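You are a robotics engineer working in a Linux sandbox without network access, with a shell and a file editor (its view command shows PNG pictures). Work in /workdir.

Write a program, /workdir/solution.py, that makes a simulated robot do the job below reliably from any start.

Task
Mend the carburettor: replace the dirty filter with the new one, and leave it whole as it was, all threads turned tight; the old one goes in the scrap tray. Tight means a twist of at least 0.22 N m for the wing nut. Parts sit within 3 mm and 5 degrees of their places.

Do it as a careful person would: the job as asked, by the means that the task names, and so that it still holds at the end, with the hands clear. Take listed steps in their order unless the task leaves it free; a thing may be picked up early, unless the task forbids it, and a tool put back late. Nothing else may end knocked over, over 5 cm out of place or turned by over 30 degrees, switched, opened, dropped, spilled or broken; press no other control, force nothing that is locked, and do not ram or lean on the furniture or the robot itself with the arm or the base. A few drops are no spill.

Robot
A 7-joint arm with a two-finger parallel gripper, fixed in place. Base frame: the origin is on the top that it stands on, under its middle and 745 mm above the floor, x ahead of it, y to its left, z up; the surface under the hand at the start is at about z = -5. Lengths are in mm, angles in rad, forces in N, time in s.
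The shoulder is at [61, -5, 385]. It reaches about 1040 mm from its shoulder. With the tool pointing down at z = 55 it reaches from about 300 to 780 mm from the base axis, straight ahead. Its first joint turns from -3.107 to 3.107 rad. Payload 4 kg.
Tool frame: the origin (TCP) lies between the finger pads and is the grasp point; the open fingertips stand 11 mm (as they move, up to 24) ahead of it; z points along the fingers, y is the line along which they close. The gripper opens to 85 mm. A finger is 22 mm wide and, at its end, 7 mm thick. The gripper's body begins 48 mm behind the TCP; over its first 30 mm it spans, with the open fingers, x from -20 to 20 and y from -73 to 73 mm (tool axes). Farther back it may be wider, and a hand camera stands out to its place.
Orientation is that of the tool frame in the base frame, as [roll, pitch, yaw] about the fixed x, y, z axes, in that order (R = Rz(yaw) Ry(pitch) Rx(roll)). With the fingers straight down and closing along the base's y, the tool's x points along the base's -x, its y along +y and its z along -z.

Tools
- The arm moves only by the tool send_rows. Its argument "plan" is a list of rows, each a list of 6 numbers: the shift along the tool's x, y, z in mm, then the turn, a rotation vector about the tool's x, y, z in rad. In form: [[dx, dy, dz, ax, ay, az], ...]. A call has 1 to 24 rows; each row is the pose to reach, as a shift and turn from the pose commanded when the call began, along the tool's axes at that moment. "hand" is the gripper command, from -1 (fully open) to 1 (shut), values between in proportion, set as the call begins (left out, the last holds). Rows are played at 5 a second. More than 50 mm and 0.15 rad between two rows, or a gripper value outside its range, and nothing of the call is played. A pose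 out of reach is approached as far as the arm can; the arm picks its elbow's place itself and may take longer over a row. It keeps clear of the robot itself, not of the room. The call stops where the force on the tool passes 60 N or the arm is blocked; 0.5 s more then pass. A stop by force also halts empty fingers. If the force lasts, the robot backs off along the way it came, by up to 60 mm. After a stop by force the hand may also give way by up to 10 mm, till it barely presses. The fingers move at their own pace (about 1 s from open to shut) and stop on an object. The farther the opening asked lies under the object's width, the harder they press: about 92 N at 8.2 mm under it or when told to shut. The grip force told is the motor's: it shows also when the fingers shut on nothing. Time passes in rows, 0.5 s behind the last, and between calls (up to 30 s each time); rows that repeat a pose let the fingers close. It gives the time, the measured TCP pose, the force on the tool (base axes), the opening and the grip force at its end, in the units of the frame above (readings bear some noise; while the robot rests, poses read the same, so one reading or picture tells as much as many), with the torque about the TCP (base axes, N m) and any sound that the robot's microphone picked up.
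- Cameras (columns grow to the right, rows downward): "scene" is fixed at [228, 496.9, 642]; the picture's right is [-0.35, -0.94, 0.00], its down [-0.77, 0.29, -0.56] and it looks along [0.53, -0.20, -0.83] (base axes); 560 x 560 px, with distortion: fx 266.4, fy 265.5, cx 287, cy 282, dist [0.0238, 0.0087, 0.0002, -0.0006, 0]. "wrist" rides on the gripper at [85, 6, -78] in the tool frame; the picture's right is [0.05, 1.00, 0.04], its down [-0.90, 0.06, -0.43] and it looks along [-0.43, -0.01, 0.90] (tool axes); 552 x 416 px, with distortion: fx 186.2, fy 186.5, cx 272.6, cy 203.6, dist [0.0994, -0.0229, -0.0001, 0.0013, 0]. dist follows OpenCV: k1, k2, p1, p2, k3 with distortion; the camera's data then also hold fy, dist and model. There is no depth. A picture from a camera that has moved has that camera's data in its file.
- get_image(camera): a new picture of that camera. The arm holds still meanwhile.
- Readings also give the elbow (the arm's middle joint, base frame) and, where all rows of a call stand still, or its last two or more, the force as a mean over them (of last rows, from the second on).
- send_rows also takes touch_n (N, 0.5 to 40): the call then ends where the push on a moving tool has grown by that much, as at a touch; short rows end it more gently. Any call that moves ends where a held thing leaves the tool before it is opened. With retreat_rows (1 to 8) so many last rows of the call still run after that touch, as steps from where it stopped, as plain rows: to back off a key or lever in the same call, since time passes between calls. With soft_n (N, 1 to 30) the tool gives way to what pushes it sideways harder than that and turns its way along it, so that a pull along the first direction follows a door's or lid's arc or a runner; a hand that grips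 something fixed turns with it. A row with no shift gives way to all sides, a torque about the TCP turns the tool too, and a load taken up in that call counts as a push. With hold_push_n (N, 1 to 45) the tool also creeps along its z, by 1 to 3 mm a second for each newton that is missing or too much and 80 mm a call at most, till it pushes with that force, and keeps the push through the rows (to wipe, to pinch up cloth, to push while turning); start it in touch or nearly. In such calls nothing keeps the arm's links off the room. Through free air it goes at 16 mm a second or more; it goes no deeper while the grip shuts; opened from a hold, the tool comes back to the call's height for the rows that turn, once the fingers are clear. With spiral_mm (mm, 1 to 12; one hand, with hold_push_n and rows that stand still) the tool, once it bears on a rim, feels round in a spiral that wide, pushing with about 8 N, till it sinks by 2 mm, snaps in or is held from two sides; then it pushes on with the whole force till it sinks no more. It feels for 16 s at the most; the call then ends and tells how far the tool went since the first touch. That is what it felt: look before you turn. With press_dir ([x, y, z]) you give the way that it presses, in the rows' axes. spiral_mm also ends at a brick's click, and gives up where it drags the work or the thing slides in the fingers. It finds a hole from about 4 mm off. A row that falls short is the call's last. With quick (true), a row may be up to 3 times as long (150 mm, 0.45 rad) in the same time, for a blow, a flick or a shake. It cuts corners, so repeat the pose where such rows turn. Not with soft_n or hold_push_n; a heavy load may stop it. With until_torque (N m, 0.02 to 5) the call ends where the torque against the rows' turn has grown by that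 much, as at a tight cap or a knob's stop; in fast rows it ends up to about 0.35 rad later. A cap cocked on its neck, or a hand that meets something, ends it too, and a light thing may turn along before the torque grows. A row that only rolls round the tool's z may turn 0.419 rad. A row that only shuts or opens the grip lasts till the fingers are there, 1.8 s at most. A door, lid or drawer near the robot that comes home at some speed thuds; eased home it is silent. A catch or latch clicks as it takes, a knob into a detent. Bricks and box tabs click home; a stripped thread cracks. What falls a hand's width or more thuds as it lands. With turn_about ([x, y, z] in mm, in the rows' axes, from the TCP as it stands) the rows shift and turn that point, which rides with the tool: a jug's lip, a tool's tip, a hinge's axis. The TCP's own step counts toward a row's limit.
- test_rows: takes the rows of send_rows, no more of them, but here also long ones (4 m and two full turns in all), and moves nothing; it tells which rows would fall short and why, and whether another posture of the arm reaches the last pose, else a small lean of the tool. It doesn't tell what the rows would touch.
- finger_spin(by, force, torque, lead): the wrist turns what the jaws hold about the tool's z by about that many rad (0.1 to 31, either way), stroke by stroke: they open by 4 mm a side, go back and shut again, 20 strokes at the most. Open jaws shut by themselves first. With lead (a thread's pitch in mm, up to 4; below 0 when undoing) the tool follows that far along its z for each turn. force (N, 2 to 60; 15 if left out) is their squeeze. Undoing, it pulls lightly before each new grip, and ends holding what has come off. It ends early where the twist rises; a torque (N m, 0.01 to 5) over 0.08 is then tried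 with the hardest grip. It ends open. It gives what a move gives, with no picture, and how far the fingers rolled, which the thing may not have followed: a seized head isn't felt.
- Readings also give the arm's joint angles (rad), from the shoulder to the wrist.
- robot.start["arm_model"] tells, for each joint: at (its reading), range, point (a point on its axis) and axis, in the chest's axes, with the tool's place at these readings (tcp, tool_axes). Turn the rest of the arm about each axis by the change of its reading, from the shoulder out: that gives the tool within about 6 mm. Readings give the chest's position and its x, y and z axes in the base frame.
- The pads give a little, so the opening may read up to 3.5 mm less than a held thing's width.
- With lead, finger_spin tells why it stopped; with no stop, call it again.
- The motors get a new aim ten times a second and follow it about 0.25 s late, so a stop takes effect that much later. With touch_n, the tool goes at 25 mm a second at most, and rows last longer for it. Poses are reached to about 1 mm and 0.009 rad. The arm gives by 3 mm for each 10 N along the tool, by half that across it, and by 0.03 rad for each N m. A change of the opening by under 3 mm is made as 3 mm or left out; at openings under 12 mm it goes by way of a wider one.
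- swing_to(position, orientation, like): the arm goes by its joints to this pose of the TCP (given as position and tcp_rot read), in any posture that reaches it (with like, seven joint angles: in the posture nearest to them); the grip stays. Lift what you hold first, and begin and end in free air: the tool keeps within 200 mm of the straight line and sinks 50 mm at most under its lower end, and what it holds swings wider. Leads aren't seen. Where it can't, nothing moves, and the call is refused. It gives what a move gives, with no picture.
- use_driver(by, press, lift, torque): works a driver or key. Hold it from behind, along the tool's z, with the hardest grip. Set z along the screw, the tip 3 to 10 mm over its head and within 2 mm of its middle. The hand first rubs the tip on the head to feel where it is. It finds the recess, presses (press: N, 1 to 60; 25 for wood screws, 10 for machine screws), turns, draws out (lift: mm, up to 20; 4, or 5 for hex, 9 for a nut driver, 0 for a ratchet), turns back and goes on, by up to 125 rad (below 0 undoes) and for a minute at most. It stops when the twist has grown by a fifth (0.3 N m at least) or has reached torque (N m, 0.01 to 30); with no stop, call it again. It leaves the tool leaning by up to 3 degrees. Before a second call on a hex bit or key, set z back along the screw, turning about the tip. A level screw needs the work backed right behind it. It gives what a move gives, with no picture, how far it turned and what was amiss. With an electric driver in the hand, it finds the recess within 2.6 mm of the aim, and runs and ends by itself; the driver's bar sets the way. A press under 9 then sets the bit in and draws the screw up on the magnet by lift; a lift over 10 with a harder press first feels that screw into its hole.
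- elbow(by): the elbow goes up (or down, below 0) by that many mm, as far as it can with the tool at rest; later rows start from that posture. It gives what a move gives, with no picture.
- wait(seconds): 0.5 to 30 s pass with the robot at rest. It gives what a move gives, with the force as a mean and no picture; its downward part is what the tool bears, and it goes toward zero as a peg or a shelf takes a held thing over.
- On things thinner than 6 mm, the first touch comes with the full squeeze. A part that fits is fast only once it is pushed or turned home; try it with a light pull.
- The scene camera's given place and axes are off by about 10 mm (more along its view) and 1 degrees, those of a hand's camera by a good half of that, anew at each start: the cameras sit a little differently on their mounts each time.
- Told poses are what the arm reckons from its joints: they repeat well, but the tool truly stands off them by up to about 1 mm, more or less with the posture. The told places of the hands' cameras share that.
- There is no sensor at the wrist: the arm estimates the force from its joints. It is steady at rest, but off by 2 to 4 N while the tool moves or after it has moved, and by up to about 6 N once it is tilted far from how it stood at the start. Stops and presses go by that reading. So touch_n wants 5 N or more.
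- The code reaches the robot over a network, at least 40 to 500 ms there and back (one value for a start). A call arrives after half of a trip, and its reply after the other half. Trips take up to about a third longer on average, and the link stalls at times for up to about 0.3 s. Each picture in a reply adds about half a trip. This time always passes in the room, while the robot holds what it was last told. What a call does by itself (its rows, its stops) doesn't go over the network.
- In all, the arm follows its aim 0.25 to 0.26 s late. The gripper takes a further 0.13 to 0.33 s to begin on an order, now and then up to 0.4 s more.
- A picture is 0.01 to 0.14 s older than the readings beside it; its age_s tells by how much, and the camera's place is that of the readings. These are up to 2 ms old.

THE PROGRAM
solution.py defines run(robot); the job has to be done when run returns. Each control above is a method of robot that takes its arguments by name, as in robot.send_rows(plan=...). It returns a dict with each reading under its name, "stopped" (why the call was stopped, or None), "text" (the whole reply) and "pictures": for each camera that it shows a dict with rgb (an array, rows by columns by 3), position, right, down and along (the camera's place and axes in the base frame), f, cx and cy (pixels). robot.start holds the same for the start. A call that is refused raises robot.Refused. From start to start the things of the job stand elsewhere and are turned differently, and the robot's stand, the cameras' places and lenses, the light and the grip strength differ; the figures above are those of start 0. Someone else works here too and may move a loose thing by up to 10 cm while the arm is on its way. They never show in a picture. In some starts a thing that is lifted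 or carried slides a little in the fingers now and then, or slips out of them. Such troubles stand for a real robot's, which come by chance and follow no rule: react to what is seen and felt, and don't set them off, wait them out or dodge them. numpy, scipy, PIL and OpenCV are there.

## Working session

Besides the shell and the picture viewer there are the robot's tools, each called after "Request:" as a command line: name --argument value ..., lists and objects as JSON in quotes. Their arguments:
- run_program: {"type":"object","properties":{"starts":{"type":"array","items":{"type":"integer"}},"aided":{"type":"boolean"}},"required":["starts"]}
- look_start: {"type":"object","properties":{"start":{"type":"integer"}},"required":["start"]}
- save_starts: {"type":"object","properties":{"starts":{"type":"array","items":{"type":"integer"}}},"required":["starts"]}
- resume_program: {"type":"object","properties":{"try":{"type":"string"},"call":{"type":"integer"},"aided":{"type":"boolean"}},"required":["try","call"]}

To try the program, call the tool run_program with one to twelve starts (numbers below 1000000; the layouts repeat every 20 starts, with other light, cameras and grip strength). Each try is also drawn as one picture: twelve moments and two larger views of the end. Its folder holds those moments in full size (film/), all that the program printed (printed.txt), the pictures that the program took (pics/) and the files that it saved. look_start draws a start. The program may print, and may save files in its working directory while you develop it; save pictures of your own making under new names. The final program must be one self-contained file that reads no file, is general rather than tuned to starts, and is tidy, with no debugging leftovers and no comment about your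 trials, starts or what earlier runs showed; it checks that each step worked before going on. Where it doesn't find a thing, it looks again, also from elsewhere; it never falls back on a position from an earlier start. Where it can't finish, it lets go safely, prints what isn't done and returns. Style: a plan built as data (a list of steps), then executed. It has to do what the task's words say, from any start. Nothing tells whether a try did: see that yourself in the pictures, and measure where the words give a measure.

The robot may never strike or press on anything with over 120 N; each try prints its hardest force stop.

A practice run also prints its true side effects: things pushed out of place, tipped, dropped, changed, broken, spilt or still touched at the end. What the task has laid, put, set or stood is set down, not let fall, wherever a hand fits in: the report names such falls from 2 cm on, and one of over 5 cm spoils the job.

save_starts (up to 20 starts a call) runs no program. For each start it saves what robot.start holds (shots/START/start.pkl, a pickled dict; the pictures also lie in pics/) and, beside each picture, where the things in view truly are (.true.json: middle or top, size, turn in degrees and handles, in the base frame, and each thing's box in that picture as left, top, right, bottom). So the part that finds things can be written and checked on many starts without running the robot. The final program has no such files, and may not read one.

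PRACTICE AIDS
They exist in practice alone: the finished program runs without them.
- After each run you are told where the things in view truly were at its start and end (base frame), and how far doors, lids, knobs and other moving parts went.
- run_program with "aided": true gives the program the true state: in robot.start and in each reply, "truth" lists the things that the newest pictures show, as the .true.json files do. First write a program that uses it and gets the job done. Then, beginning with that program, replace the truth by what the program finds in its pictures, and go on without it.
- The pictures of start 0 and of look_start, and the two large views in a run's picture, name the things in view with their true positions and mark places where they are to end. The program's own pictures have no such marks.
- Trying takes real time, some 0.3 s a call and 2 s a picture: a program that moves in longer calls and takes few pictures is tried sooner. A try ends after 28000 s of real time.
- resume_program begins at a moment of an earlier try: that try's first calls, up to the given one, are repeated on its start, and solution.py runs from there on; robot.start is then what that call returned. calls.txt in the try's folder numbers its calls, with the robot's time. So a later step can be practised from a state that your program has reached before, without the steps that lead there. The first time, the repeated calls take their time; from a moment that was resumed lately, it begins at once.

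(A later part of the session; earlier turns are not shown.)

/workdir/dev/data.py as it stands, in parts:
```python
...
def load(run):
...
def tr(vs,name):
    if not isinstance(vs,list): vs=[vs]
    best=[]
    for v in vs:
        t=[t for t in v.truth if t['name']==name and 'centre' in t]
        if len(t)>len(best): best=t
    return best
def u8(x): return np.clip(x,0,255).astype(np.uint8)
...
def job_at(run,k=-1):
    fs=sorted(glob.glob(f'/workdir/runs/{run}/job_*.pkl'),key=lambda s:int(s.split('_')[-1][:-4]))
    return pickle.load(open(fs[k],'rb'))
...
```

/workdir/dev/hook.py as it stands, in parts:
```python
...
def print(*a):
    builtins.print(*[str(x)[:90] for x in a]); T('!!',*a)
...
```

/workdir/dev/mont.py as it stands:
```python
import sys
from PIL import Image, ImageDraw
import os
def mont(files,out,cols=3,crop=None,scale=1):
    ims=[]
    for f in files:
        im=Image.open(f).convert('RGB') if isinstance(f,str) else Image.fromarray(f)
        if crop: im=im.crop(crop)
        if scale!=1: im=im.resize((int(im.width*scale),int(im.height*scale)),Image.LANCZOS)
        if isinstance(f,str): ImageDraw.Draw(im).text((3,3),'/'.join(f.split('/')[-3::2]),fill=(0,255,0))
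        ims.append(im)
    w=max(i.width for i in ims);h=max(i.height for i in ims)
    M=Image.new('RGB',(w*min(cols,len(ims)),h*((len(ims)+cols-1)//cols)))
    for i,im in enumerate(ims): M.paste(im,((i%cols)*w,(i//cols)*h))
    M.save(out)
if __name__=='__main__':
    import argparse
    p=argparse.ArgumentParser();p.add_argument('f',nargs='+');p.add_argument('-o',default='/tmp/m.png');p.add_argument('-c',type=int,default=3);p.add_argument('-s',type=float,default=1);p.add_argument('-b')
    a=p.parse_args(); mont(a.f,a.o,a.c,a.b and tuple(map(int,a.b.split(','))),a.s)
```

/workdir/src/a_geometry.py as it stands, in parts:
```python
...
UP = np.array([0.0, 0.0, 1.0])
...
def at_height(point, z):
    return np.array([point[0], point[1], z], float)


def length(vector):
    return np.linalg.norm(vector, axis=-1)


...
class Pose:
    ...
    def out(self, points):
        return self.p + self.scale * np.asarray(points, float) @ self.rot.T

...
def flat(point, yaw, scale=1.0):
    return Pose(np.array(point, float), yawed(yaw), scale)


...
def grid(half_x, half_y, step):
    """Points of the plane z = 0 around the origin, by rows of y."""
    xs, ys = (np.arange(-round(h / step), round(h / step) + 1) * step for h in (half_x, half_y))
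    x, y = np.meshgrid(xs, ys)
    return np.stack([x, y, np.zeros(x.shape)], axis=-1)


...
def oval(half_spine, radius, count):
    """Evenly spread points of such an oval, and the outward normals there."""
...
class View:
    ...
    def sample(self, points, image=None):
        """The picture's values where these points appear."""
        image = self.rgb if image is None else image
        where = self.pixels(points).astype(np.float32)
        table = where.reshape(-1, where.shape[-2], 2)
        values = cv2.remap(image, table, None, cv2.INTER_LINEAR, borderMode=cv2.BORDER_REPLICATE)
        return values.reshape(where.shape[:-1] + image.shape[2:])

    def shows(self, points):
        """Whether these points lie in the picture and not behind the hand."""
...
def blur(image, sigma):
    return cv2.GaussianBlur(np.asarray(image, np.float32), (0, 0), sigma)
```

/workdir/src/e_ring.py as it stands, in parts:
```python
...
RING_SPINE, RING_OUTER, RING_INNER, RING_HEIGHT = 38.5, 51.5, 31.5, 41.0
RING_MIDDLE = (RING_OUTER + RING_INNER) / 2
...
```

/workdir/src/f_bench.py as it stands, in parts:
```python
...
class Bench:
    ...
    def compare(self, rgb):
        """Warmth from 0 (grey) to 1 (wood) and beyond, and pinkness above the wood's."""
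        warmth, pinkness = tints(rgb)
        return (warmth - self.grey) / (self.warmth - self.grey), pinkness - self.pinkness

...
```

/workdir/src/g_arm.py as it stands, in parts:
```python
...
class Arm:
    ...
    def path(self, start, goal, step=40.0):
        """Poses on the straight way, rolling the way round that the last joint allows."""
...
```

```bash
cd /workdir && cat > /tmp/v1.py <<'EOF'
import sys; sys.path.insert(0,'/workdir/dev')
from data import *
ims=[]
for s,k in ((41,42),(56,43),(58,42),(45,43),(47,43)):
    r='026_start%d'%s; vs=load('/workdir/runs/'+r); j=job_at(r); b=j.scene.bench; v=vs[k]
    P=at_height(j.tray.pose.p,b.z+30)+grid(200,200,1.3)
    rgb=v.sample(P,blur(v.rgb,1.0)); w,p=b.compare(rgb)
    ims.append(np.vstack([u8(v.sample(P)),np.dstack([u8(255*((w>.7)&(p>.22))),u8(p*400),u8(p*400)])]))
cv2.imwrite('/tmp/m.png',np.hstack(ims)[...,::-1])
EOF
python3 /tmp/v1.py
```

```text
(no output)
```

View /tmp/m.png

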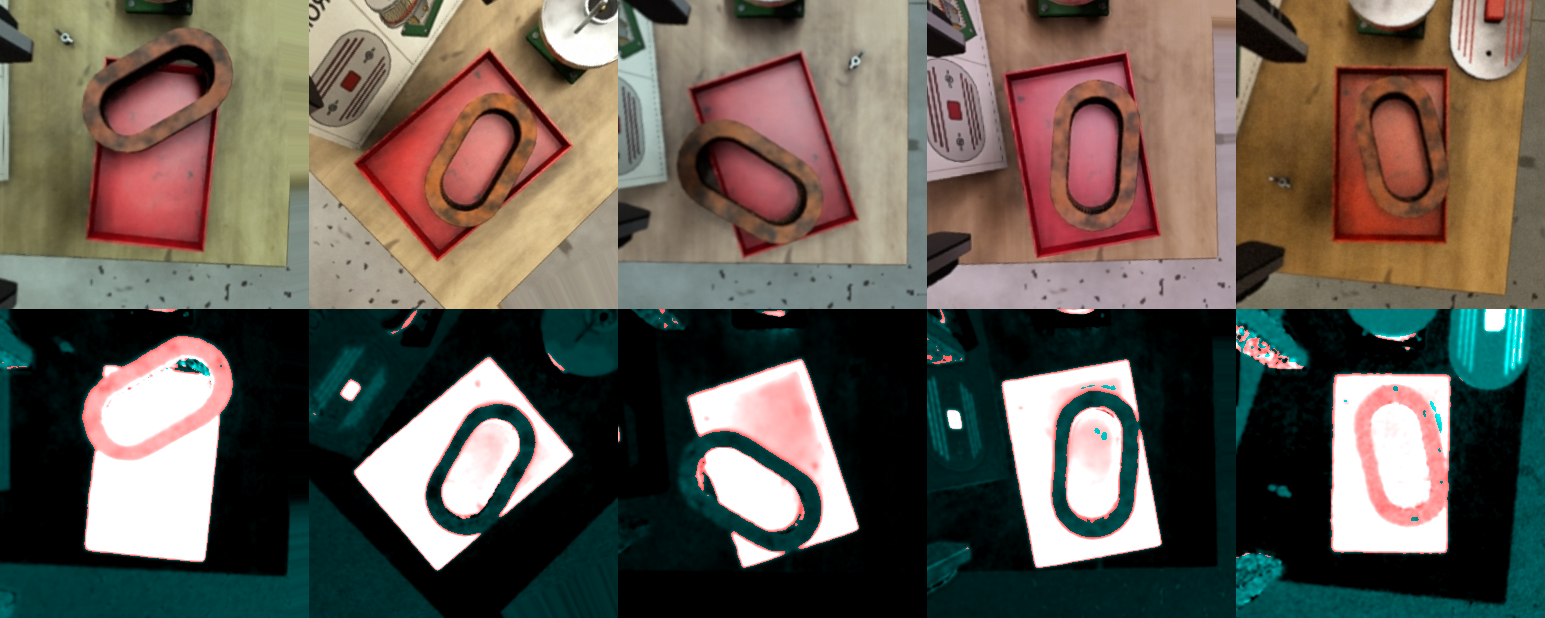

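```bash
cd /workdir && cat > /tmp/v2.py <<'EOF'
import sys; sys.path.insert(0,'/workdir/dev')
from data import *
for r in sorted(glob.glob('/workdir/runs/02[456]_*')+glob.glob('/workdir/runs/01[78]_*')):
    vs=load(r)
    try: j=job_at(r.split('/')[-1]); b=j.scene.bench
    except Exception as e: continue
    row=[]
    for name in ('dirty filter','new filter'):
        st=[]
        for v in vs:
            t=tr(v,name)
            if not t or t[0]['tilt']>3 or t[0]['centre'][2]>50 or v.camera.p[2]<270: continue
            t=t[0]; pose=flat(np.array(t['centre'])+UP*20,np.radians(t['yaw']),j.seat.scale)
            pts=pose.out(oval(RING_SPINE,RING_MIDDLE,60)[0])
            if length((pose.p-v.camera.p)[:2])>130 or not v.shows(pts).all(): continue
            c=v.sample(pts); w,p=b.compare(c); st.append([np.median(w),np.median(c[:,0])/b.colour[0],np.mean((w>1.2)&(c[:,0]>b.colour[0]*1.05))])
        row.append('%s %s'%(np.min(st,0),np.max(st,0)) if st else '-')
    print(r[-11:],*row,sep=' | ')
EOF
python3 /tmp/v2.py
```

```text
/017_start0 | [1.12 0.97 0.22] [1.12 0.97 0.22] | [1.7  1.78 1.  ] [1.7  1.78 1.  ]
/017_start1 | [2.   0.77 0.  ] [2.   0.77 0.  ] | [3.7  1.24 1.  ] [3.7  1.24 1.  ]
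/017_start2 | [1.52 0.84 0.  ] [1.52 0.84 0.  ] | [1.99 1.24 1.  ] [1.99 1.24 1.  ]
/017_start3 | [1.35 1.   0.28] [1.35 1.   0.28] | [1.87 1.48 1.  ] [2.15 1.56 1.  ]
/017_start4 | [1.3  0.95 0.2 ] [1.3  0.95 0.2 ] | [2.17 1.89 1.  ] [2.17 1.89 1.  ]
/017_start5 | [2.02 0.9  0.08] [2.02 0.9  0.08] | [2.99 1.64 0.87] [3.15 1.74 1.  ]
/017_start6 | [1.65 0.87 0.02] [1.71 0.93 0.13] | [2.05 1.48 1.  ] [2.05 1.48 1.  ]
/017_start7 | [1.82 0.93 0.13] [1.82 0.93 0.13] | [2.34 1.39 1.  ] [2.34 1.39 1.  ]
/017_start8 | [1.22 0.74 0.  ] [1.22 0.74 0.  ] | [1.74 1.21 1.  ] [1.74 1.21 1.  ]
/017_start9 | - | [2.08 1.24 1.  ] [2.08 1.24 1.  ]
018_start10 | [2.07 0.93 0.17] [2.07 0.93 0.17] | [2.84 1.54 1.  ] [2.84 1.54 1.  ]
018_start11 | [1.87 0.8  0.  ] [1.87 0.8  0.  ] | [2.76 1.47 1.  ] [2.76 1.47 1.  ]
018_start12 | [1.4  0.84 0.  ] [1.42 0.87 0.02] | [2.1  1.48 1.  ] [2.18 1.56 1.  ]
018_start13 | [1.69 0.84 0.03] [1.69 0.84 0.03] | [2.22 1.43 1.  ] [2.22 1.43 1.  ]
018_start14 | [2.51 0.82 0.  ] [2.51 0.82 0.  ] | [3.77 1.35 1.  ] [3.77 1.35 1.  ]
018_start15 | [1.63 0.81 0.  ] [1.63 0.81 0.  ] | [2.35 1.4  1.  ] [2.35 1.4  1.  ]
018_start16 | [1.41 0.87 0.03] [1.41 0.87 0.03] | [1.61 1.43 1.  ] [1.61 1.43 1.  ]
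018_start17 | - | [3.31 1.56 1.  ] [3.31 1.56 1.  ]
018_start18 | [1.42 0.81 0.  ] [1.42 0.81 0.  ] | [1.91 1.35 1.  ] [1.98 1.4  1.  ]
018_start19 | [1.87 0.8  0.  ] [1.9  0.92 0.1 ] | [2.54 1.55 1.  ] [2.7  1.56 1.  ]
024_start20 | [2.72 0.8  0.  ] [2.72 0.8  0.  ] | [3.33 1.42 1.  ] [3.33 1.42 1.  ]
024_start21 | [1.24 0.91 0.08] [1.24 0.91 0.08] | [2.29 1.61 1.  ] [2.29 1.61 1.  ]
024_start22 | [1.03 0.77 0.  ] [1.03 0.77 0.  ] | [1.06 1.4  0.07] [1.15 1.4  0.42]
024_start23 | [1.38 0.75 0.  ] [1.38 0.75 0.  ] | [1.63 1.31 1.  ] [2.03 1.31 1.  ]
024_start24 | [1.53 0.85 0.02] [1.53 0.85 0.02] | [2.08 1.29 1.  ] [2.08 1.29 1.  ]
024_start25 | [1.82 0.69 0.  ] [1.82 0.69 0.  ] | [2.38 1.23 1.  ] [2.38 1.23 1.  ]
024_start26 | [1.71 0.71 0.  ] [1.71 0.71 0.  ] | [1.66 1.13 1.  ] [2.07 1.14 1.  ]
024_start27 | [1.31 0.75 0.  ] [1.31 0.75 0.  ] | [1.82 1.39 1.  ] [1.82 1.39 1.  ]
024_start28 | [2.26 0.9  0.07] [2.26 0.9  0.07] | [1.79 1.24 1.  ] [1.79 1.24 1.  ]
024_start29 | [1.59 0.7  0.  ] [1.59 0.7  0.  ] | [1.96 1.25 1.  ] [1.96 1.25 1.  ]
025_start30 | [1.91 0.87 0.  ] [1.91 0.87 0.  ] | [2.25 1.46 1.  ] [2.25 1.46 1.  ]
025_start31 | [1.67 0.96 0.22] [1.67 0.96 0.22] | [2.36 1.63 1.  ] [2.42 1.7  1.  ]
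025_start32 | [2.12 0.84 0.  ] [2.12 0.84 0.  ] | [1.99 1.35 1.  ] [2.21 1.46 1.  ]
025_start33 | [1.79 1.01 0.28] [1.79 1.01 0.28] | [1.85 1.76 1.  ] [1.85 1.76 1.  ]
025_start34 | [1.54 0.66 0.  ] [1.54 0.66 0.  ] | [2.59 1.26 1.  ] [2.59 1.26 1.  ]
025_start35 | [2.6  1.   0.28] [2.6  1.   0.28] | [4.33 1.59 1.  ] [4.33 1.59 1.  ]
025_start36 | [2.09 0.78 0.  ] [2.09 0.78 0.  ] | [2.41 1.31 1.  ] [2.41 1.31 1.  ]
025_start37 | [1.22 0.94 0.15] [1.22 0.94 0.15] | [1.2  1.46 0.5 ] [1.5  1.46 1.  ]
025_start38 | [2.16 0.89 0.03] [2.16 0.89 0.03] | [2.41 1.24 1.  ] [2.41 1.24 1.  ]
025_start39 | [1.86 0.82 0.  ] [1.86 0.82 0.  ] | [2.43 1.21 1.  ] [2.43 1.21 1.  ]
026_start41 | [1.49 0.79 0.  ] [1.51 0.93 0.15] | [2.38 1.5  0.9 ] [3.06 1.69 1.  ]
026_start43 | [1.6  0.72 0.  ] [1.66 0.82 0.  ] | [2.51 1.44 1.  ] [2.51 1.44 1.  ]
026_start45 | [1.55 0.89 0.02] [1.6  0.95 0.2 ] | [1.58 1.4  0.82] [1.63 1.46 1.  ]
026_start47 | [1.06 0.68 0.  ] [1.14 0.92 0.1 ] | [1.71 1.48 1.  ] [1.74 1.59 1.  ]
026_start52 | [1.94 0.78 0.  ] [1.94 0.78 0.  ] | [1.9  1.15 1.  ] [2.34 1.2  1.  ]
026_start54 | [1.72 0.74 0.02] [1.82 0.9  0.05] | [2.22 1.57 1.  ] [2.57 1.57 1.  ]
026_start56 | [2.38 0.78 0.  ] [2.45 0.88 0.07] | [3.   1.28 1.  ] [3.32 1.37 1.  ]
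026_start58 | - | [3.01 1.32 0.87] [3.13 1.49 1.  ]
```

```bash
cd /workdir && wc -l src/* && cat src/f_bench.py && cat src/h_parts.py
```

```text
  212 src/a_geometry.py
  103 src/b_fit.py
  112 src/c_lid.py
   71 src/d_nut.py
   39 src/e_ring.py
  109 src/f_bench.py
  171 src/g_arm.py
  389 src/h_parts.py
  619 src/i_job.py
 1825 total
# ---------------------------------------------------------------------------------- the bench

def tints(rgb):
    """Warmth and pinkness of colours, whatever their brightness."""
    red, green, blue = np.moveaxis(np.log(rgb + 3), -1, 0)
    return red - blue, red + blue - 2 * green


def opened(mask, size):
    disc = cv2.getStructuringElement(cv2.MORPH_ELLIPSE, (size, size))
    return cv2.morphologyEx(mask.astype(np.uint8), cv2.MORPH_OPEN, disc) > 0


def signed_distance(mask):
    return ndimage.distance_transform_edt(mask) - ndimage.distance_transform_edt(~mask)


class Bench:
    """The bench around the carburettor: its colour, where it is bare, and what else is on it."""
    STEP, HALF = np.array([4.0, 4.0, 10.0]), np.array([600.0, 440.0, 0.0])
    LOW, TALL = 60.0, 275.0

    def __init__(self, frame):
        self.frame, self.z = frame, frame.p[2]
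        self.points = frame.out(grid(*self.HALF[:2], self.STEP[0]))
        self.grey = self.warmth = self.pinkness = self.colour = None
        self.room = self.edge = self.space = None

    def learn_colour(self, views):
        around = np.abs(length(self.points - self.frame.p) - 200) < 80
        seen = [(view.sample(self.points), view.shows(self.points)) for view in views]
        self.grey = np.percentile(tints(np.concatenate([c[s] for c, s in seen]))[0], 15)
        near = np.concatenate([c[s & around] for c, s in seen])
        warmth, pinkness = tints(near)
        warm = warmth > (self.grey + np.median(warmth)) / 2 + 0.03
        self.colour = np.median(near[warm & (pinkness < np.percentile(pinkness[warm], 20) + 0.12)],
                                axis=0)
        self.warmth, self.pinkness = tints(self.colour)

    def compare(self, rgb):
        """Warmth from 0 (grey) to 1 (wood) and beyond, and pinkness above the wood's."""
        warmth, pinkness = tints(rgb)
        return (warmth - self.grey) / (self.warmth - self.grey), pinkness - self.pinkness

    def is_wood(self, rgb):
        warmth, pinkness = self.compare(rgb)
        return ((warmth > 0.62) & (warmth < 2.0) & (np.abs(pinkness) < 0.2)
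                & (rgb[..., 0] > 0.45 * self.colour[0]))

    def chart(self, views, known):
        """Chart the room on the bench, and the space above things that are not in the list.

        Small ones count as low; broad ones count as leaflet stands, which rise toward the robot.
        """
        votes = 0.0
        for view in views:
            hidden = np.any([thing.hides(view, self.points) for thing in known], axis=0)
            wood = opened(self.is_wood(view.sample(self.points, blur(view.rgb, 1.0))) | hidden, 7)
            nearness = np.exp(-length((self.points - view.camera.p)[..., :2]) / 100)
            votes += nearness * (view.shows(self.points) & ~hidden) * np.where(wood, 1, -2)
        ground = (votes > 0) | np.any([thing.outside(self.points) < 10 for thing in known], axis=0)
        labels, _ = ndimage.label(opened(ground, 7))
        ground = labels == labels[len(labels) // 2, labels.shape[1] // 2]
        outline = cv2.convexHull(np.argwhere(ground)[:, ::-1].astype(np.int32))
        inside = cv2.fillConvexPoly(np.zeros(ground.shape, np.uint8), outline, 1) > 0
        other = np.logical_or.accumulate(inside[::-1])[::-1] & ~ground & (votes < 0)
        self.edge = signed_distance(inside)[None] * self.STEP[0]
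        self.room = signed_distance(inside & ~opened(~ground, 5))[None] * self.STEP[0]

        stands = ndimage.binary_dilation(opened(other, 29), iterations=9) & other
        depth = np.cumsum(stands[::-1], axis=0)[::-1] * self.STEP[0]
        heights = np.where(stands, np.minimum(20 + 4 * depth, self.TALL),
                           opened(other, 9) * self.LOW)
        levels = np.arange(0, self.TALL + 100, self.STEP[2])[:, None, None]
        self.space = ndimage.distance_transform_edt(levels >= heights, self.STEP[::-1])

    def cells(self, points):
        return (self.frame.into(points) + self.HALF) / self.STEP

    def read(self, chart, points):
        cells = np.moveaxis(self.cells(points)[..., ::-1], -1, 0)
        return ndimage.map_coordinates(chart, cells, order=1, mode="nearest")

    def clearance(self, points):
        if self.space is None:
            return points[..., 2] - self.z - self.TALL
        return self.read(self.space, points) - 4


TRAY_HEIGHT, TRAY_FLOOR, TRAY_WALL = 30.0, 4.0, 4.0


def spot_trays(view, bench):
    """Red rectangles of a tray's size, each as the pose of its rim and its half sizes."""
    step = 2.0
    points = at_height(view.camera.p, bench.z + TRAY_HEIGHT) + grid(450, 450, step)
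    warmth, pinkness = bench.compare(view.sample(points, blur(view.rgb, 1.0)))
    red = opened(ndimage.binary_fill_holes((warmth > 0.7) & (pinkness > 0.22) & view.shows(points)),
                 13)
    for outline in cv2.findContours(red.astype(np.uint8), cv2.RETR_EXTERNAL,
                                    cv2.CHAIN_APPROX_SIMPLE)[0]:
        middle, sides, degrees = cv2.minAreaRect(outline)
        half = np.array([max(sides), min(sides)]) * step / 2 - 2.5
        rectangular = cv2.contourArea(outline) > 0.87 * np.prod(sides)
        if rectangular and 95 < half[0] < 170 and 60 < half[1] < 120:
            yaw = np.radians(degrees) + (PI / 2 if sides[1] > sides[0] else 0)
            yield flat(points[0, 0] + np.r_[middle, 0] * step, yaw), half


# ---------------------------------------------------------------------------------- things

LEANS = (0.0, 0.15, 0.3, 0.45, 0.6)
ALONG_PADS = np.array([10, 0, 5, 0, 0.1, 0, 0])


@dataclass(eq=False)
class Thing:
    """Something to keep clear of: a prism with rounded corners, hollow if it has a wall."""
    name: str
    pose: Pose
    half: tuple
    radius: float
    above: float = 0.0
    below: float = 0.0
    wall: float = np.inf
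    bottom: float = -np.inf

    def outside(self, points):
        """Level distance from its outline."""
        pose = self.pose
        beyond = np.abs(flat(pose.p, pose.yaw, pose.scale).into(points)[..., :2]) - self.half
        core = length(np.maximum(beyond, 0)) + np.minimum(beyond.max(axis=-1), 0)
        return (core - self.radius) * pose.scale

    def span(self):
        """Its lowest and its highest level."""
        slant = np.sin(self.pose.tilt) * (self.half[0] + self.radius)
        extent = np.cos(self.pose.tilt) * np.array([-self.below, self.above]) + [-slant, slant]
        return self.pose.p[2] + extent * self.pose.scale

    def clearance(self, points):
        gap, z, (low, high) = self.outside(points), points[..., 2], self.span()
        hollow = np.minimum(-gap - self.wall * self.pose.scale, z - low - self.bottom)
        return np.max([gap, hollow, z - high, low - z], axis=0)

    def hides(self, view, points):
        """Whether it stands between the camera and these points."""
        return np.any([(self.outside(view.onto_level(points, z)) < 4) & (points[..., 2] < z + 6)
                       for z in np.linspace(*self.span(), 3)], axis=0)

    def foot(self):
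        return oval(self.half[0], self.radius, 20)[0] - UP * self.below


@dataclass(frozen=True)
class Grip:
    """The tool's pose in a part's axes; a rough grip will do to shift a part, not to fit it."""
    tool: Pose
    cost: float
    width: float
    open_to: float
    shut_to: float = 0.0
    rough: bool = False


class Part(Thing):
    """A thing to be handled.

    grips() gives the ways to hold it, spot() its rough poses in a whole picture, measure() its
    exact pose from above, and track() its pose at the fingers, be they open or shut on it.
    """
    view_height = hover = None

    def usable_grips(self, exact):
        return [grip for grip in self.grips() if not (exact and grip.rough)]

    def haunts(self, scene):
        """The poses in which to look for it first."""
        return [self.pose]

    def stance(self):
        """Its pose at rest on a floor at the origin."""
        return Pose(UP * self.below * self.pose.scale, scale=self.pose.scale)


class Lid(Part):
    view_height, hover = 170.0, 16.0

    def __init__(self, pose):
        super().__init__("lid", pose, (LID_SPINE, 0), LID_RADIUS, 0.0, LID_SKIRT)

    def clearance(self, points):
        knob = Thing("knob", self.pose, KNOB_HALF, 0.0, KNOB_HEIGHT)
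        covered = Thing("what it covers", self.pose, self.half, self.radius, 0.0, RING_HEIGHT)
        return np.minimum(covered.clearance(points), knob.clearance(points))

    def grips(self):
        for quarter, lean in product(range(4), LEANS):
            lengthwise = quarter % 2 == 0
            width = 2 * KNOB_HALF[int(lengthwise)] * self.pose.scale
            yield Grip(pads_on(UP * 10.5, 8.0, quarter * PI / 2, lean, width),
                       40 * lean + 12 * lengthwise, width, width + 19)

    def spot(self, view, scene):
        for height in (LID_SKIRT, LID_HEIGHT / 2, LID_HEIGHT):
            score, pose = spot_lid(view, scene.bench.z + height, self.pose.scale)
            if score > 0.4:
                yield pose

    @staticmethod
    def first_fit(view, guess, axes, enough):
        for tip, axis in product(either_way(0.125, 6), axes):
            score, pose = match_stripes(view, guess.turned(axis * tip), 15,
                                        either_way(0.02, 3), (0.94, 0.97, 1.0, 1.03, 1.06))
            if score > 0.33:
                pose, marks = fit_lid(view, pose, freedom(10, 10, 0.1, 0.1))
                agreeing = np.abs(marks.misses(pose)) < 1
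                ends = agreeing & (np.abs(marks.tangents[:, 1]) > 0.5)
                least = max(20, 0.88 * len(agreeing), enough * marks.sought)
                if agreeing.sum() > least and ends.sum() > 2:
                    return pose
        return None

    def measure(self, view, guess):
        return self.first_fit(view, guess, guess.rot.T[:2], 0.75)

    def track(self, look, guess, held):
        """Where glare hides the stripes of a held lid, its knob has to be where it was."""
        view = look()
        pose = self.first_fit(view, guess, view.tool.rot.T[1:2], 0.55)
        if pose is None and held:
            knob = guess.out(grid(*(KNOB_HALF - 4), 2) + UP * KNOB_HEIGHT)
            return guess if np.mean(view.sample(knob, redness(view)) > 15) > 0.9 else None
        return pose


class Filter(Part):
    view_height, hover = 180.0, 14.0

    def __init__(self, name, pose, new):
        super().__init__(name, pose, (RING_SPINE, 0), RING_OUTER, 2.0, RING_HEIGHT,
                         RING_OUTER - RING_INNER)
        self.new = new

    def grips(self):
        width = self.wall * self.pose.scale
        for side, slant, way, lean in product((1, -1), either_way(0.5, 2), (1, -1), LEANS):
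            outward = side * PI / 2 - side * slant
            wall = toward(outward) * RING_MIDDLE + [np.sign(slant) * RING_SPINE, 0, 0]
            yield Grip(pointing_down(wall * self.pose.scale, outward + way * PI / 2, lean),
                       40 * lean + 25 * abs(slant), width, width + 14, width - 7, bool(slant))

    def has_colour(self, view, pose, bench):
        colours = view.sample(pose.out(oval(RING_SPINE, RING_MIDDLE, 60)[0]))
        bright = colours[:, 0] > bench.colour[0] * 1.05
        return np.mean((bench.compare(colours)[0] > 1.2) & (bright == self.new)) > 0.55

    def spot(self, view, scene):
        for height in (RING_HEIGHT, (RING_HEIGHT + LID_HEIGHT) / 2, LID_HEIGHT):
            z = scene.bench.z + height * self.pose.scale
            below = flat(at_height(view.camera.p, z), 0.0, self.pose.scale)
            if view.camera.p[2] - z > 120:
                found = match_outline(view, below, ring_shape, 100, 2.5,
                                      0.9 * (view.camera.p[2] - z), np.arange(30) * PI / 30)
                yield from [p for _, p in found if self.has_colour(view, p, scene.bench)][:1]

    @staticmethod
    def best_fit(view, guesses, enough, free, frame=None):
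        fits = []
        for guess in guesses:
            fits.append(fit_ring(view, guess, free, frame))
            if fits[-1][0] > enough + 0.1:
                break
        share, pose = best_of(fits)
        return pose if share > enough else None

    def measure(self, view, guess):
        guesses = (guess.turned(guess.rot @ [roll, pitch, 0])
                   for roll, pitch in product(either_way(0.2, 2), repeat=2))
        pose = self.best_fit(view, guesses, 0.7, freedom(10, 10, 0.1, 0.1))
        if pose and pose.tilt < 0.08:
            _, pose = fit_ring(view, flat(pose.p, pose.yaw, pose.scale), freedom(10, 10, 0, 0.1))
        return pose

    def track(self, look, guess, held):
        view = look()
        if not held:
            return self.best_fit(view, [guess], 0.6, freedom(10, 0, 0, 0.01))
        tool = view.tool
        guesses = (guess.turned(tool.rot[:, 1] * pitch, tool.out([0, 0, 15]))
                   .shifted(tool.rot @ [slide, 0, sag])
                   for pitch, slide, sag in product(either_way(0.15, 5), either_way(9, 2), (0, 8)))
        return self.best_fit(view, guesses, 0.6, ALONG_PADS, tool)


class Nut(Part):
    view_height, hover = 125.0, 12.0

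    def __init__(self, name, pose, lid):
        super().__init__(name, pose, (0, 0), NUT_REACH, NUT_WING_RISE, NUT_HUB_HEIGHT)
        self.lid, self.stud, self.run_out, self.missed = lid, pose.p, 0.0, False

    @property
    def roll(self):
        return nut_roll(self.pose)

    def at_stud(self, pose):
        return length((pose.p - self.stud) * [1, 1, 0.1]) < 3.5 and nut_roll(pose) == UPRIGHT

    def on_thread(self, yaw):
        return flat(self.stud + UP * self.run_out, yaw, self.pose.scale)

    def stance(self):
        return nut_stance(self.roll, self.pose.scale)

    def haunts(self, scene):
        """Right under where it was last, and on its stud unless the fingers missed it there."""
        floor = Pose(at_height(self.pose.p, scene.floor(self.pose.p, self)))
        poses = [] if self.at_stud(self.pose) else [floor.carry(self.stance())]
        missed, self.missed = self.missed, False
        return poses if missed else poses + [self.on_thread(0.0)]

    def grips(self):
        """Across its hub if it stands, else from wing tip to wing tip; or roughly, anyhow."""
        hub, span = 2 * self.pose.scale * np.array([NUT_HUB_RADIUS, NUT_REACH])
        rest = self.stance()
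        if self.roll == UPRIGHT:
            for yaw in (0.0, PI):
                yield Grip(pointing_down(UP * NUT_GRIP_HEIGHT, yaw).seen_from(rest), 0.0, hub, 30.0)
        else:
            tips = at_height(rest.out(UP * NUT_TIP_RISE), 1.2)
            for lean in (-0.62, -0.5, -0.35, 0.55, 0.7, 0.85):
                tool = pads_on(tips, 2.0, np.copysign(PI / 2, lean), lean, span)
                yield Grip(tool.seen_from(rest), 0.0, span - 3, span + 12, span - 8)
        for yaw, lean in product(np.arange(12) * PI / 6, (0.0, 0.3, -0.3, 0.55, 0.75)):
            skew = abs(np.sin(yaw))
            yield Grip(pads_on(UP * 6.5, 5.0, yaw, lean, hub).seen_from(rest),
                       3 + 20 * abs(lean) + 15 * skew, (hub + span) / 2,
                       30.0 + 12 * max(skew, np.sin(self.roll)), 8.0, True)

    def spot(self, view, scene):
        view, scale, found = without_red(view, self.lid.pose), self.pose.scale, []
        for height, roll in product((0, LID_HEIGHT), NUT_OUTLINES):
            floor = at_height(view.camera.p, scene.bench.z + height * scale)
            reach = min(0.8 * length(view.camera.p - floor), 300)
            for score, pose in match_nuts(view, floor, scale, roll, 1.0, reach):
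                step = scene.floor(at_height(pose.p, floor[2] + 15), self) - floor[2]
                on_stand = scene.bench.clearance(pose.p + HERE + UP * 110)[0] < 0
                if score > (0.3 if height else 0.38) and -3 < step < 12 and not on_stand:
                    found.append((length((pose.p - self.pose.p)[:2]) / 3000 - score,
                                  pose.shifted(UP * step)))
        return [pose for _, pose in sorted(found, key=lambda entry: entry[0])[:4]]

    def measure(self, view, guess):
        """On the bright lid it shows only faintly."""
        view = without_red(view, self.lid.pose)
        floor = guess.p - nut_stance(nut_roll(guess), guess.scale).p
        (outline, standing), *others = (match_nuts(view, floor, guess.scale, roll, 0.5, 14)[0]
                                        for roll in NUT_OUTLINES)
        bore, standing = find_bore(view, standing, 3)
        if self.at_stud(standing):
            return standing if outline > 0.32 and bore > 0.12 else None
        score, fallen = best_of(others)
        on_lid = abs(self.lid.clearance(standing.out(-UP * NUT_HUB_HEIGHT))) < 2
        if score > max(outline + 0.08, 0.3 if on_lid else 0.5):
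            return fallen
        return standing if outline > (0.3 if on_lid else max(0.4, 0.75 - bore)) else None

    def track(self, look, guess, held):
        """The fingers hide too much of it; their opening tells whether it is there."""
        return guess


# ---------------------------------------------------------------------------------- the scene

HERE = np.zeros((1, 3))


@dataclass
class Places:
    """Places for a part: one pose, the shifts that lead to each place, and the merit of each."""
    pose: Pose
    shifts: np.ndarray = field(default_factory=HERE.copy)
    merits: np.ndarray = 0.0


class Scene:
    """What stands where, and where the hand and the parts fit."""

    def __init__(self, bench, plate, things):
        self.bench, self.plate, self.things = bench, plate, [plate, *things]
        self.mishaps = []

    def clearance(self, points, ignore=None, daring=0.0):
        """The least distance of each set of points from everything.

        Things of unknown height count as lower by daring.
        """
        gaps = [thing.clearance(points) for thing in self.things if thing is not ignore]
        return np.min(gaps + [self.bench.clearance(points + UP * daring)], axis=(0, -1))

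    def floor(self, point, part):
        """The level of what lies under a point, the part aside."""
        line = point - np.arange(0, point[2] - self.bench.z, 0.25)[:, None] * UP
        gaps = np.min([thing.clearance(line) for thing in self.things if thing is not part], axis=0)
        return line[gaps < 0, 2].max(initial=self.bench.z)

    def ease(self, part, grip, pose, shifts=HERE, daring=0.0):
        """The room around the hand at a part, as far as it matters; -inf where there is none.

        It counts for less where the hand has had a mishap.
        """
        tool = pose.carry(grip.tool)
        reached, room = within_reach(tool, shifts), np.zeros(len(shifts))
        forearm = np.array([[0, -back, 0.8 * back - 60] for back in (80, 160)])
        points = np.r_[tool.out(hand_points(grip.open_to)),
                       wrist_place(tool) + forearm @ self.bench.frame.rot.T]
        beyond_fingers = length(points - tool.p) > 60
        if reached.any() and points[beyond_fingers, 2].min() > self.bench.z + 14:
            room[reached] = self.clearance(points + shifts[reached, None], part, daring)
        mishaps = sum(length((tool.p + shifts - other.p)[:, :2]) < 20 for other in self.mishaps
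                      if length(turn_vector(tool.rot @ other.rot.T)) < 0.35)
        return np.where(room > 1, 10 * np.sqrt(np.clip(room, 0, 25)) - 15 * mishaps, -np.inf)

    def best_place(self, part, grip, options):
        """The best of the places for a part that is gripped like this, as (merit, pose)."""
        best = (-np.inf, None)
        for places in options:
            merits = places.merits + self.ease(part, grip, places.pose, places.shifts)
            if merits.max() > best[0]:
                best = (merits.max(), places.pose.shifted(places.shifts[merits.argmax()]))
        return best

    def handling(self, part, grips, options, daring=0.0):
        """The best of the grips and the best of the places to bring a part to, or None twice."""
        best = (-np.inf, None, None)
        for grip in grips:
            at_start = self.ease(part, grip, part.pose, daring=daring)[0] - grip.cost
            if np.isfinite(at_start):
                merit, goal = self.best_place(part, grip, options)
                if at_start + merit > best[0]:
                    best = (at_start + merit, grip, goal)
        return best[1:]

    def free_places(self, part, stance, next_grips=()):
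        """Places on the bare bench for a part to wait, if need be for one of these grips."""
        bench, foot, options = self.bench, part.foot(), []
        shifts = grid(360, 240, 12).reshape(-1, 3) @ bench.frame.rot.T
        way, reach = (length((bench.frame.p + shifts - p)[:, :2]) for p in (part.pose.p, SHOULDER))
        costs = 0.05 * way + 0.1 * np.maximum(reach - 620, 0)
        for yaw in bench.frame.yaw + np.arange(16) * PI / 8:
            pose = flat(bench.frame.p, yaw).carry(stance)
            feet = pose.out(np.r_[foot, foot[::2] * 0.6, foot[::5] * 0.2]) + shifts[:, None]
            margins = np.min([thing.outside(feet) for thing in self.things if thing is not part]
                             + [bench.read(bench.room, feet)], axis=(0, -1))
            merits = (10 * np.sqrt(np.clip(margins, 0, 60)) - costs
                      + 0.2 * np.minimum(bench.read(bench.edge, pose.p + shifts), 130))
            merits[margins < 3] = -np.inf
            if next_grips:
                merits += np.max([self.ease(part, g, pose, shifts) - g.cost for g in next_grips], 0)
            chosen = np.argsort(-merits)[:min(np.isfinite(merits).sum(), 400)]
            if len(chosen):
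                options.append(Places(pose, shifts[chosen], merits[chosen]))
        return options

    def way_out(self, part, points):
        """The least level shift that brings these points out from under the carburettor."""
        under = points[points[:, 2] < self.plate.span()[0]]
        for distance in range(0, 80, 4):
            shifts = np.array([toward(angle) * distance for angle in np.arange(16) * PI / 8])
            out = (self.plate.outside(under + shifts[:, None]) > 6).all(axis=1)
            if out.any():
                return shifts[out][self.clearance(points + shifts[out, None], part).argmax()]
        raise Trouble(f"the {part.name} is caught under the carburettor")

    def vantage(self, point, height, aside, eye):
        """A pose of the open hand with its camera, as nearly as can be, so far off the point."""
        outward, best_pitch = azimuth(point), 0.25 if height > 150 else 0.0

        def offset(lift, pull):
            return aside + UP * (height + lift) - toward(outward) * pull

        def cost(choice):
            lift, pull, swing, lean = choice
            pitch = lean + np.arctan2(offset(lift, pull) @ toward(outward + swing), height + lift)
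            near_rim = max(best_pitch - 0.1 - pitch, 0)
            return np.abs([lift, pull, swing, pitch - best_pitch, near_rim]) @ [1, 3, 20, 150, 1000]

        choices = product((0, 25, 50, 90, 140, 220), (-30, 0, 30, 60, 100, 150, 220, 300),
                          either_way(0.7, 3), (0.0, 0.12, 0.25, 0.4, 0.55))
        for lift, pull, swing, lean in sorted(choices, key=cost):
            camera = pointing_down(point + offset(lift, pull), outward + swing, lean)
            tool = replace(camera, p=camera.out(-eye))
            if within_reach(tool) and self.clearance(tool.out(hand_points(WIDE_OPEN))) > 18:
                return tool
        raise Trouble("there is no place to look from")
```

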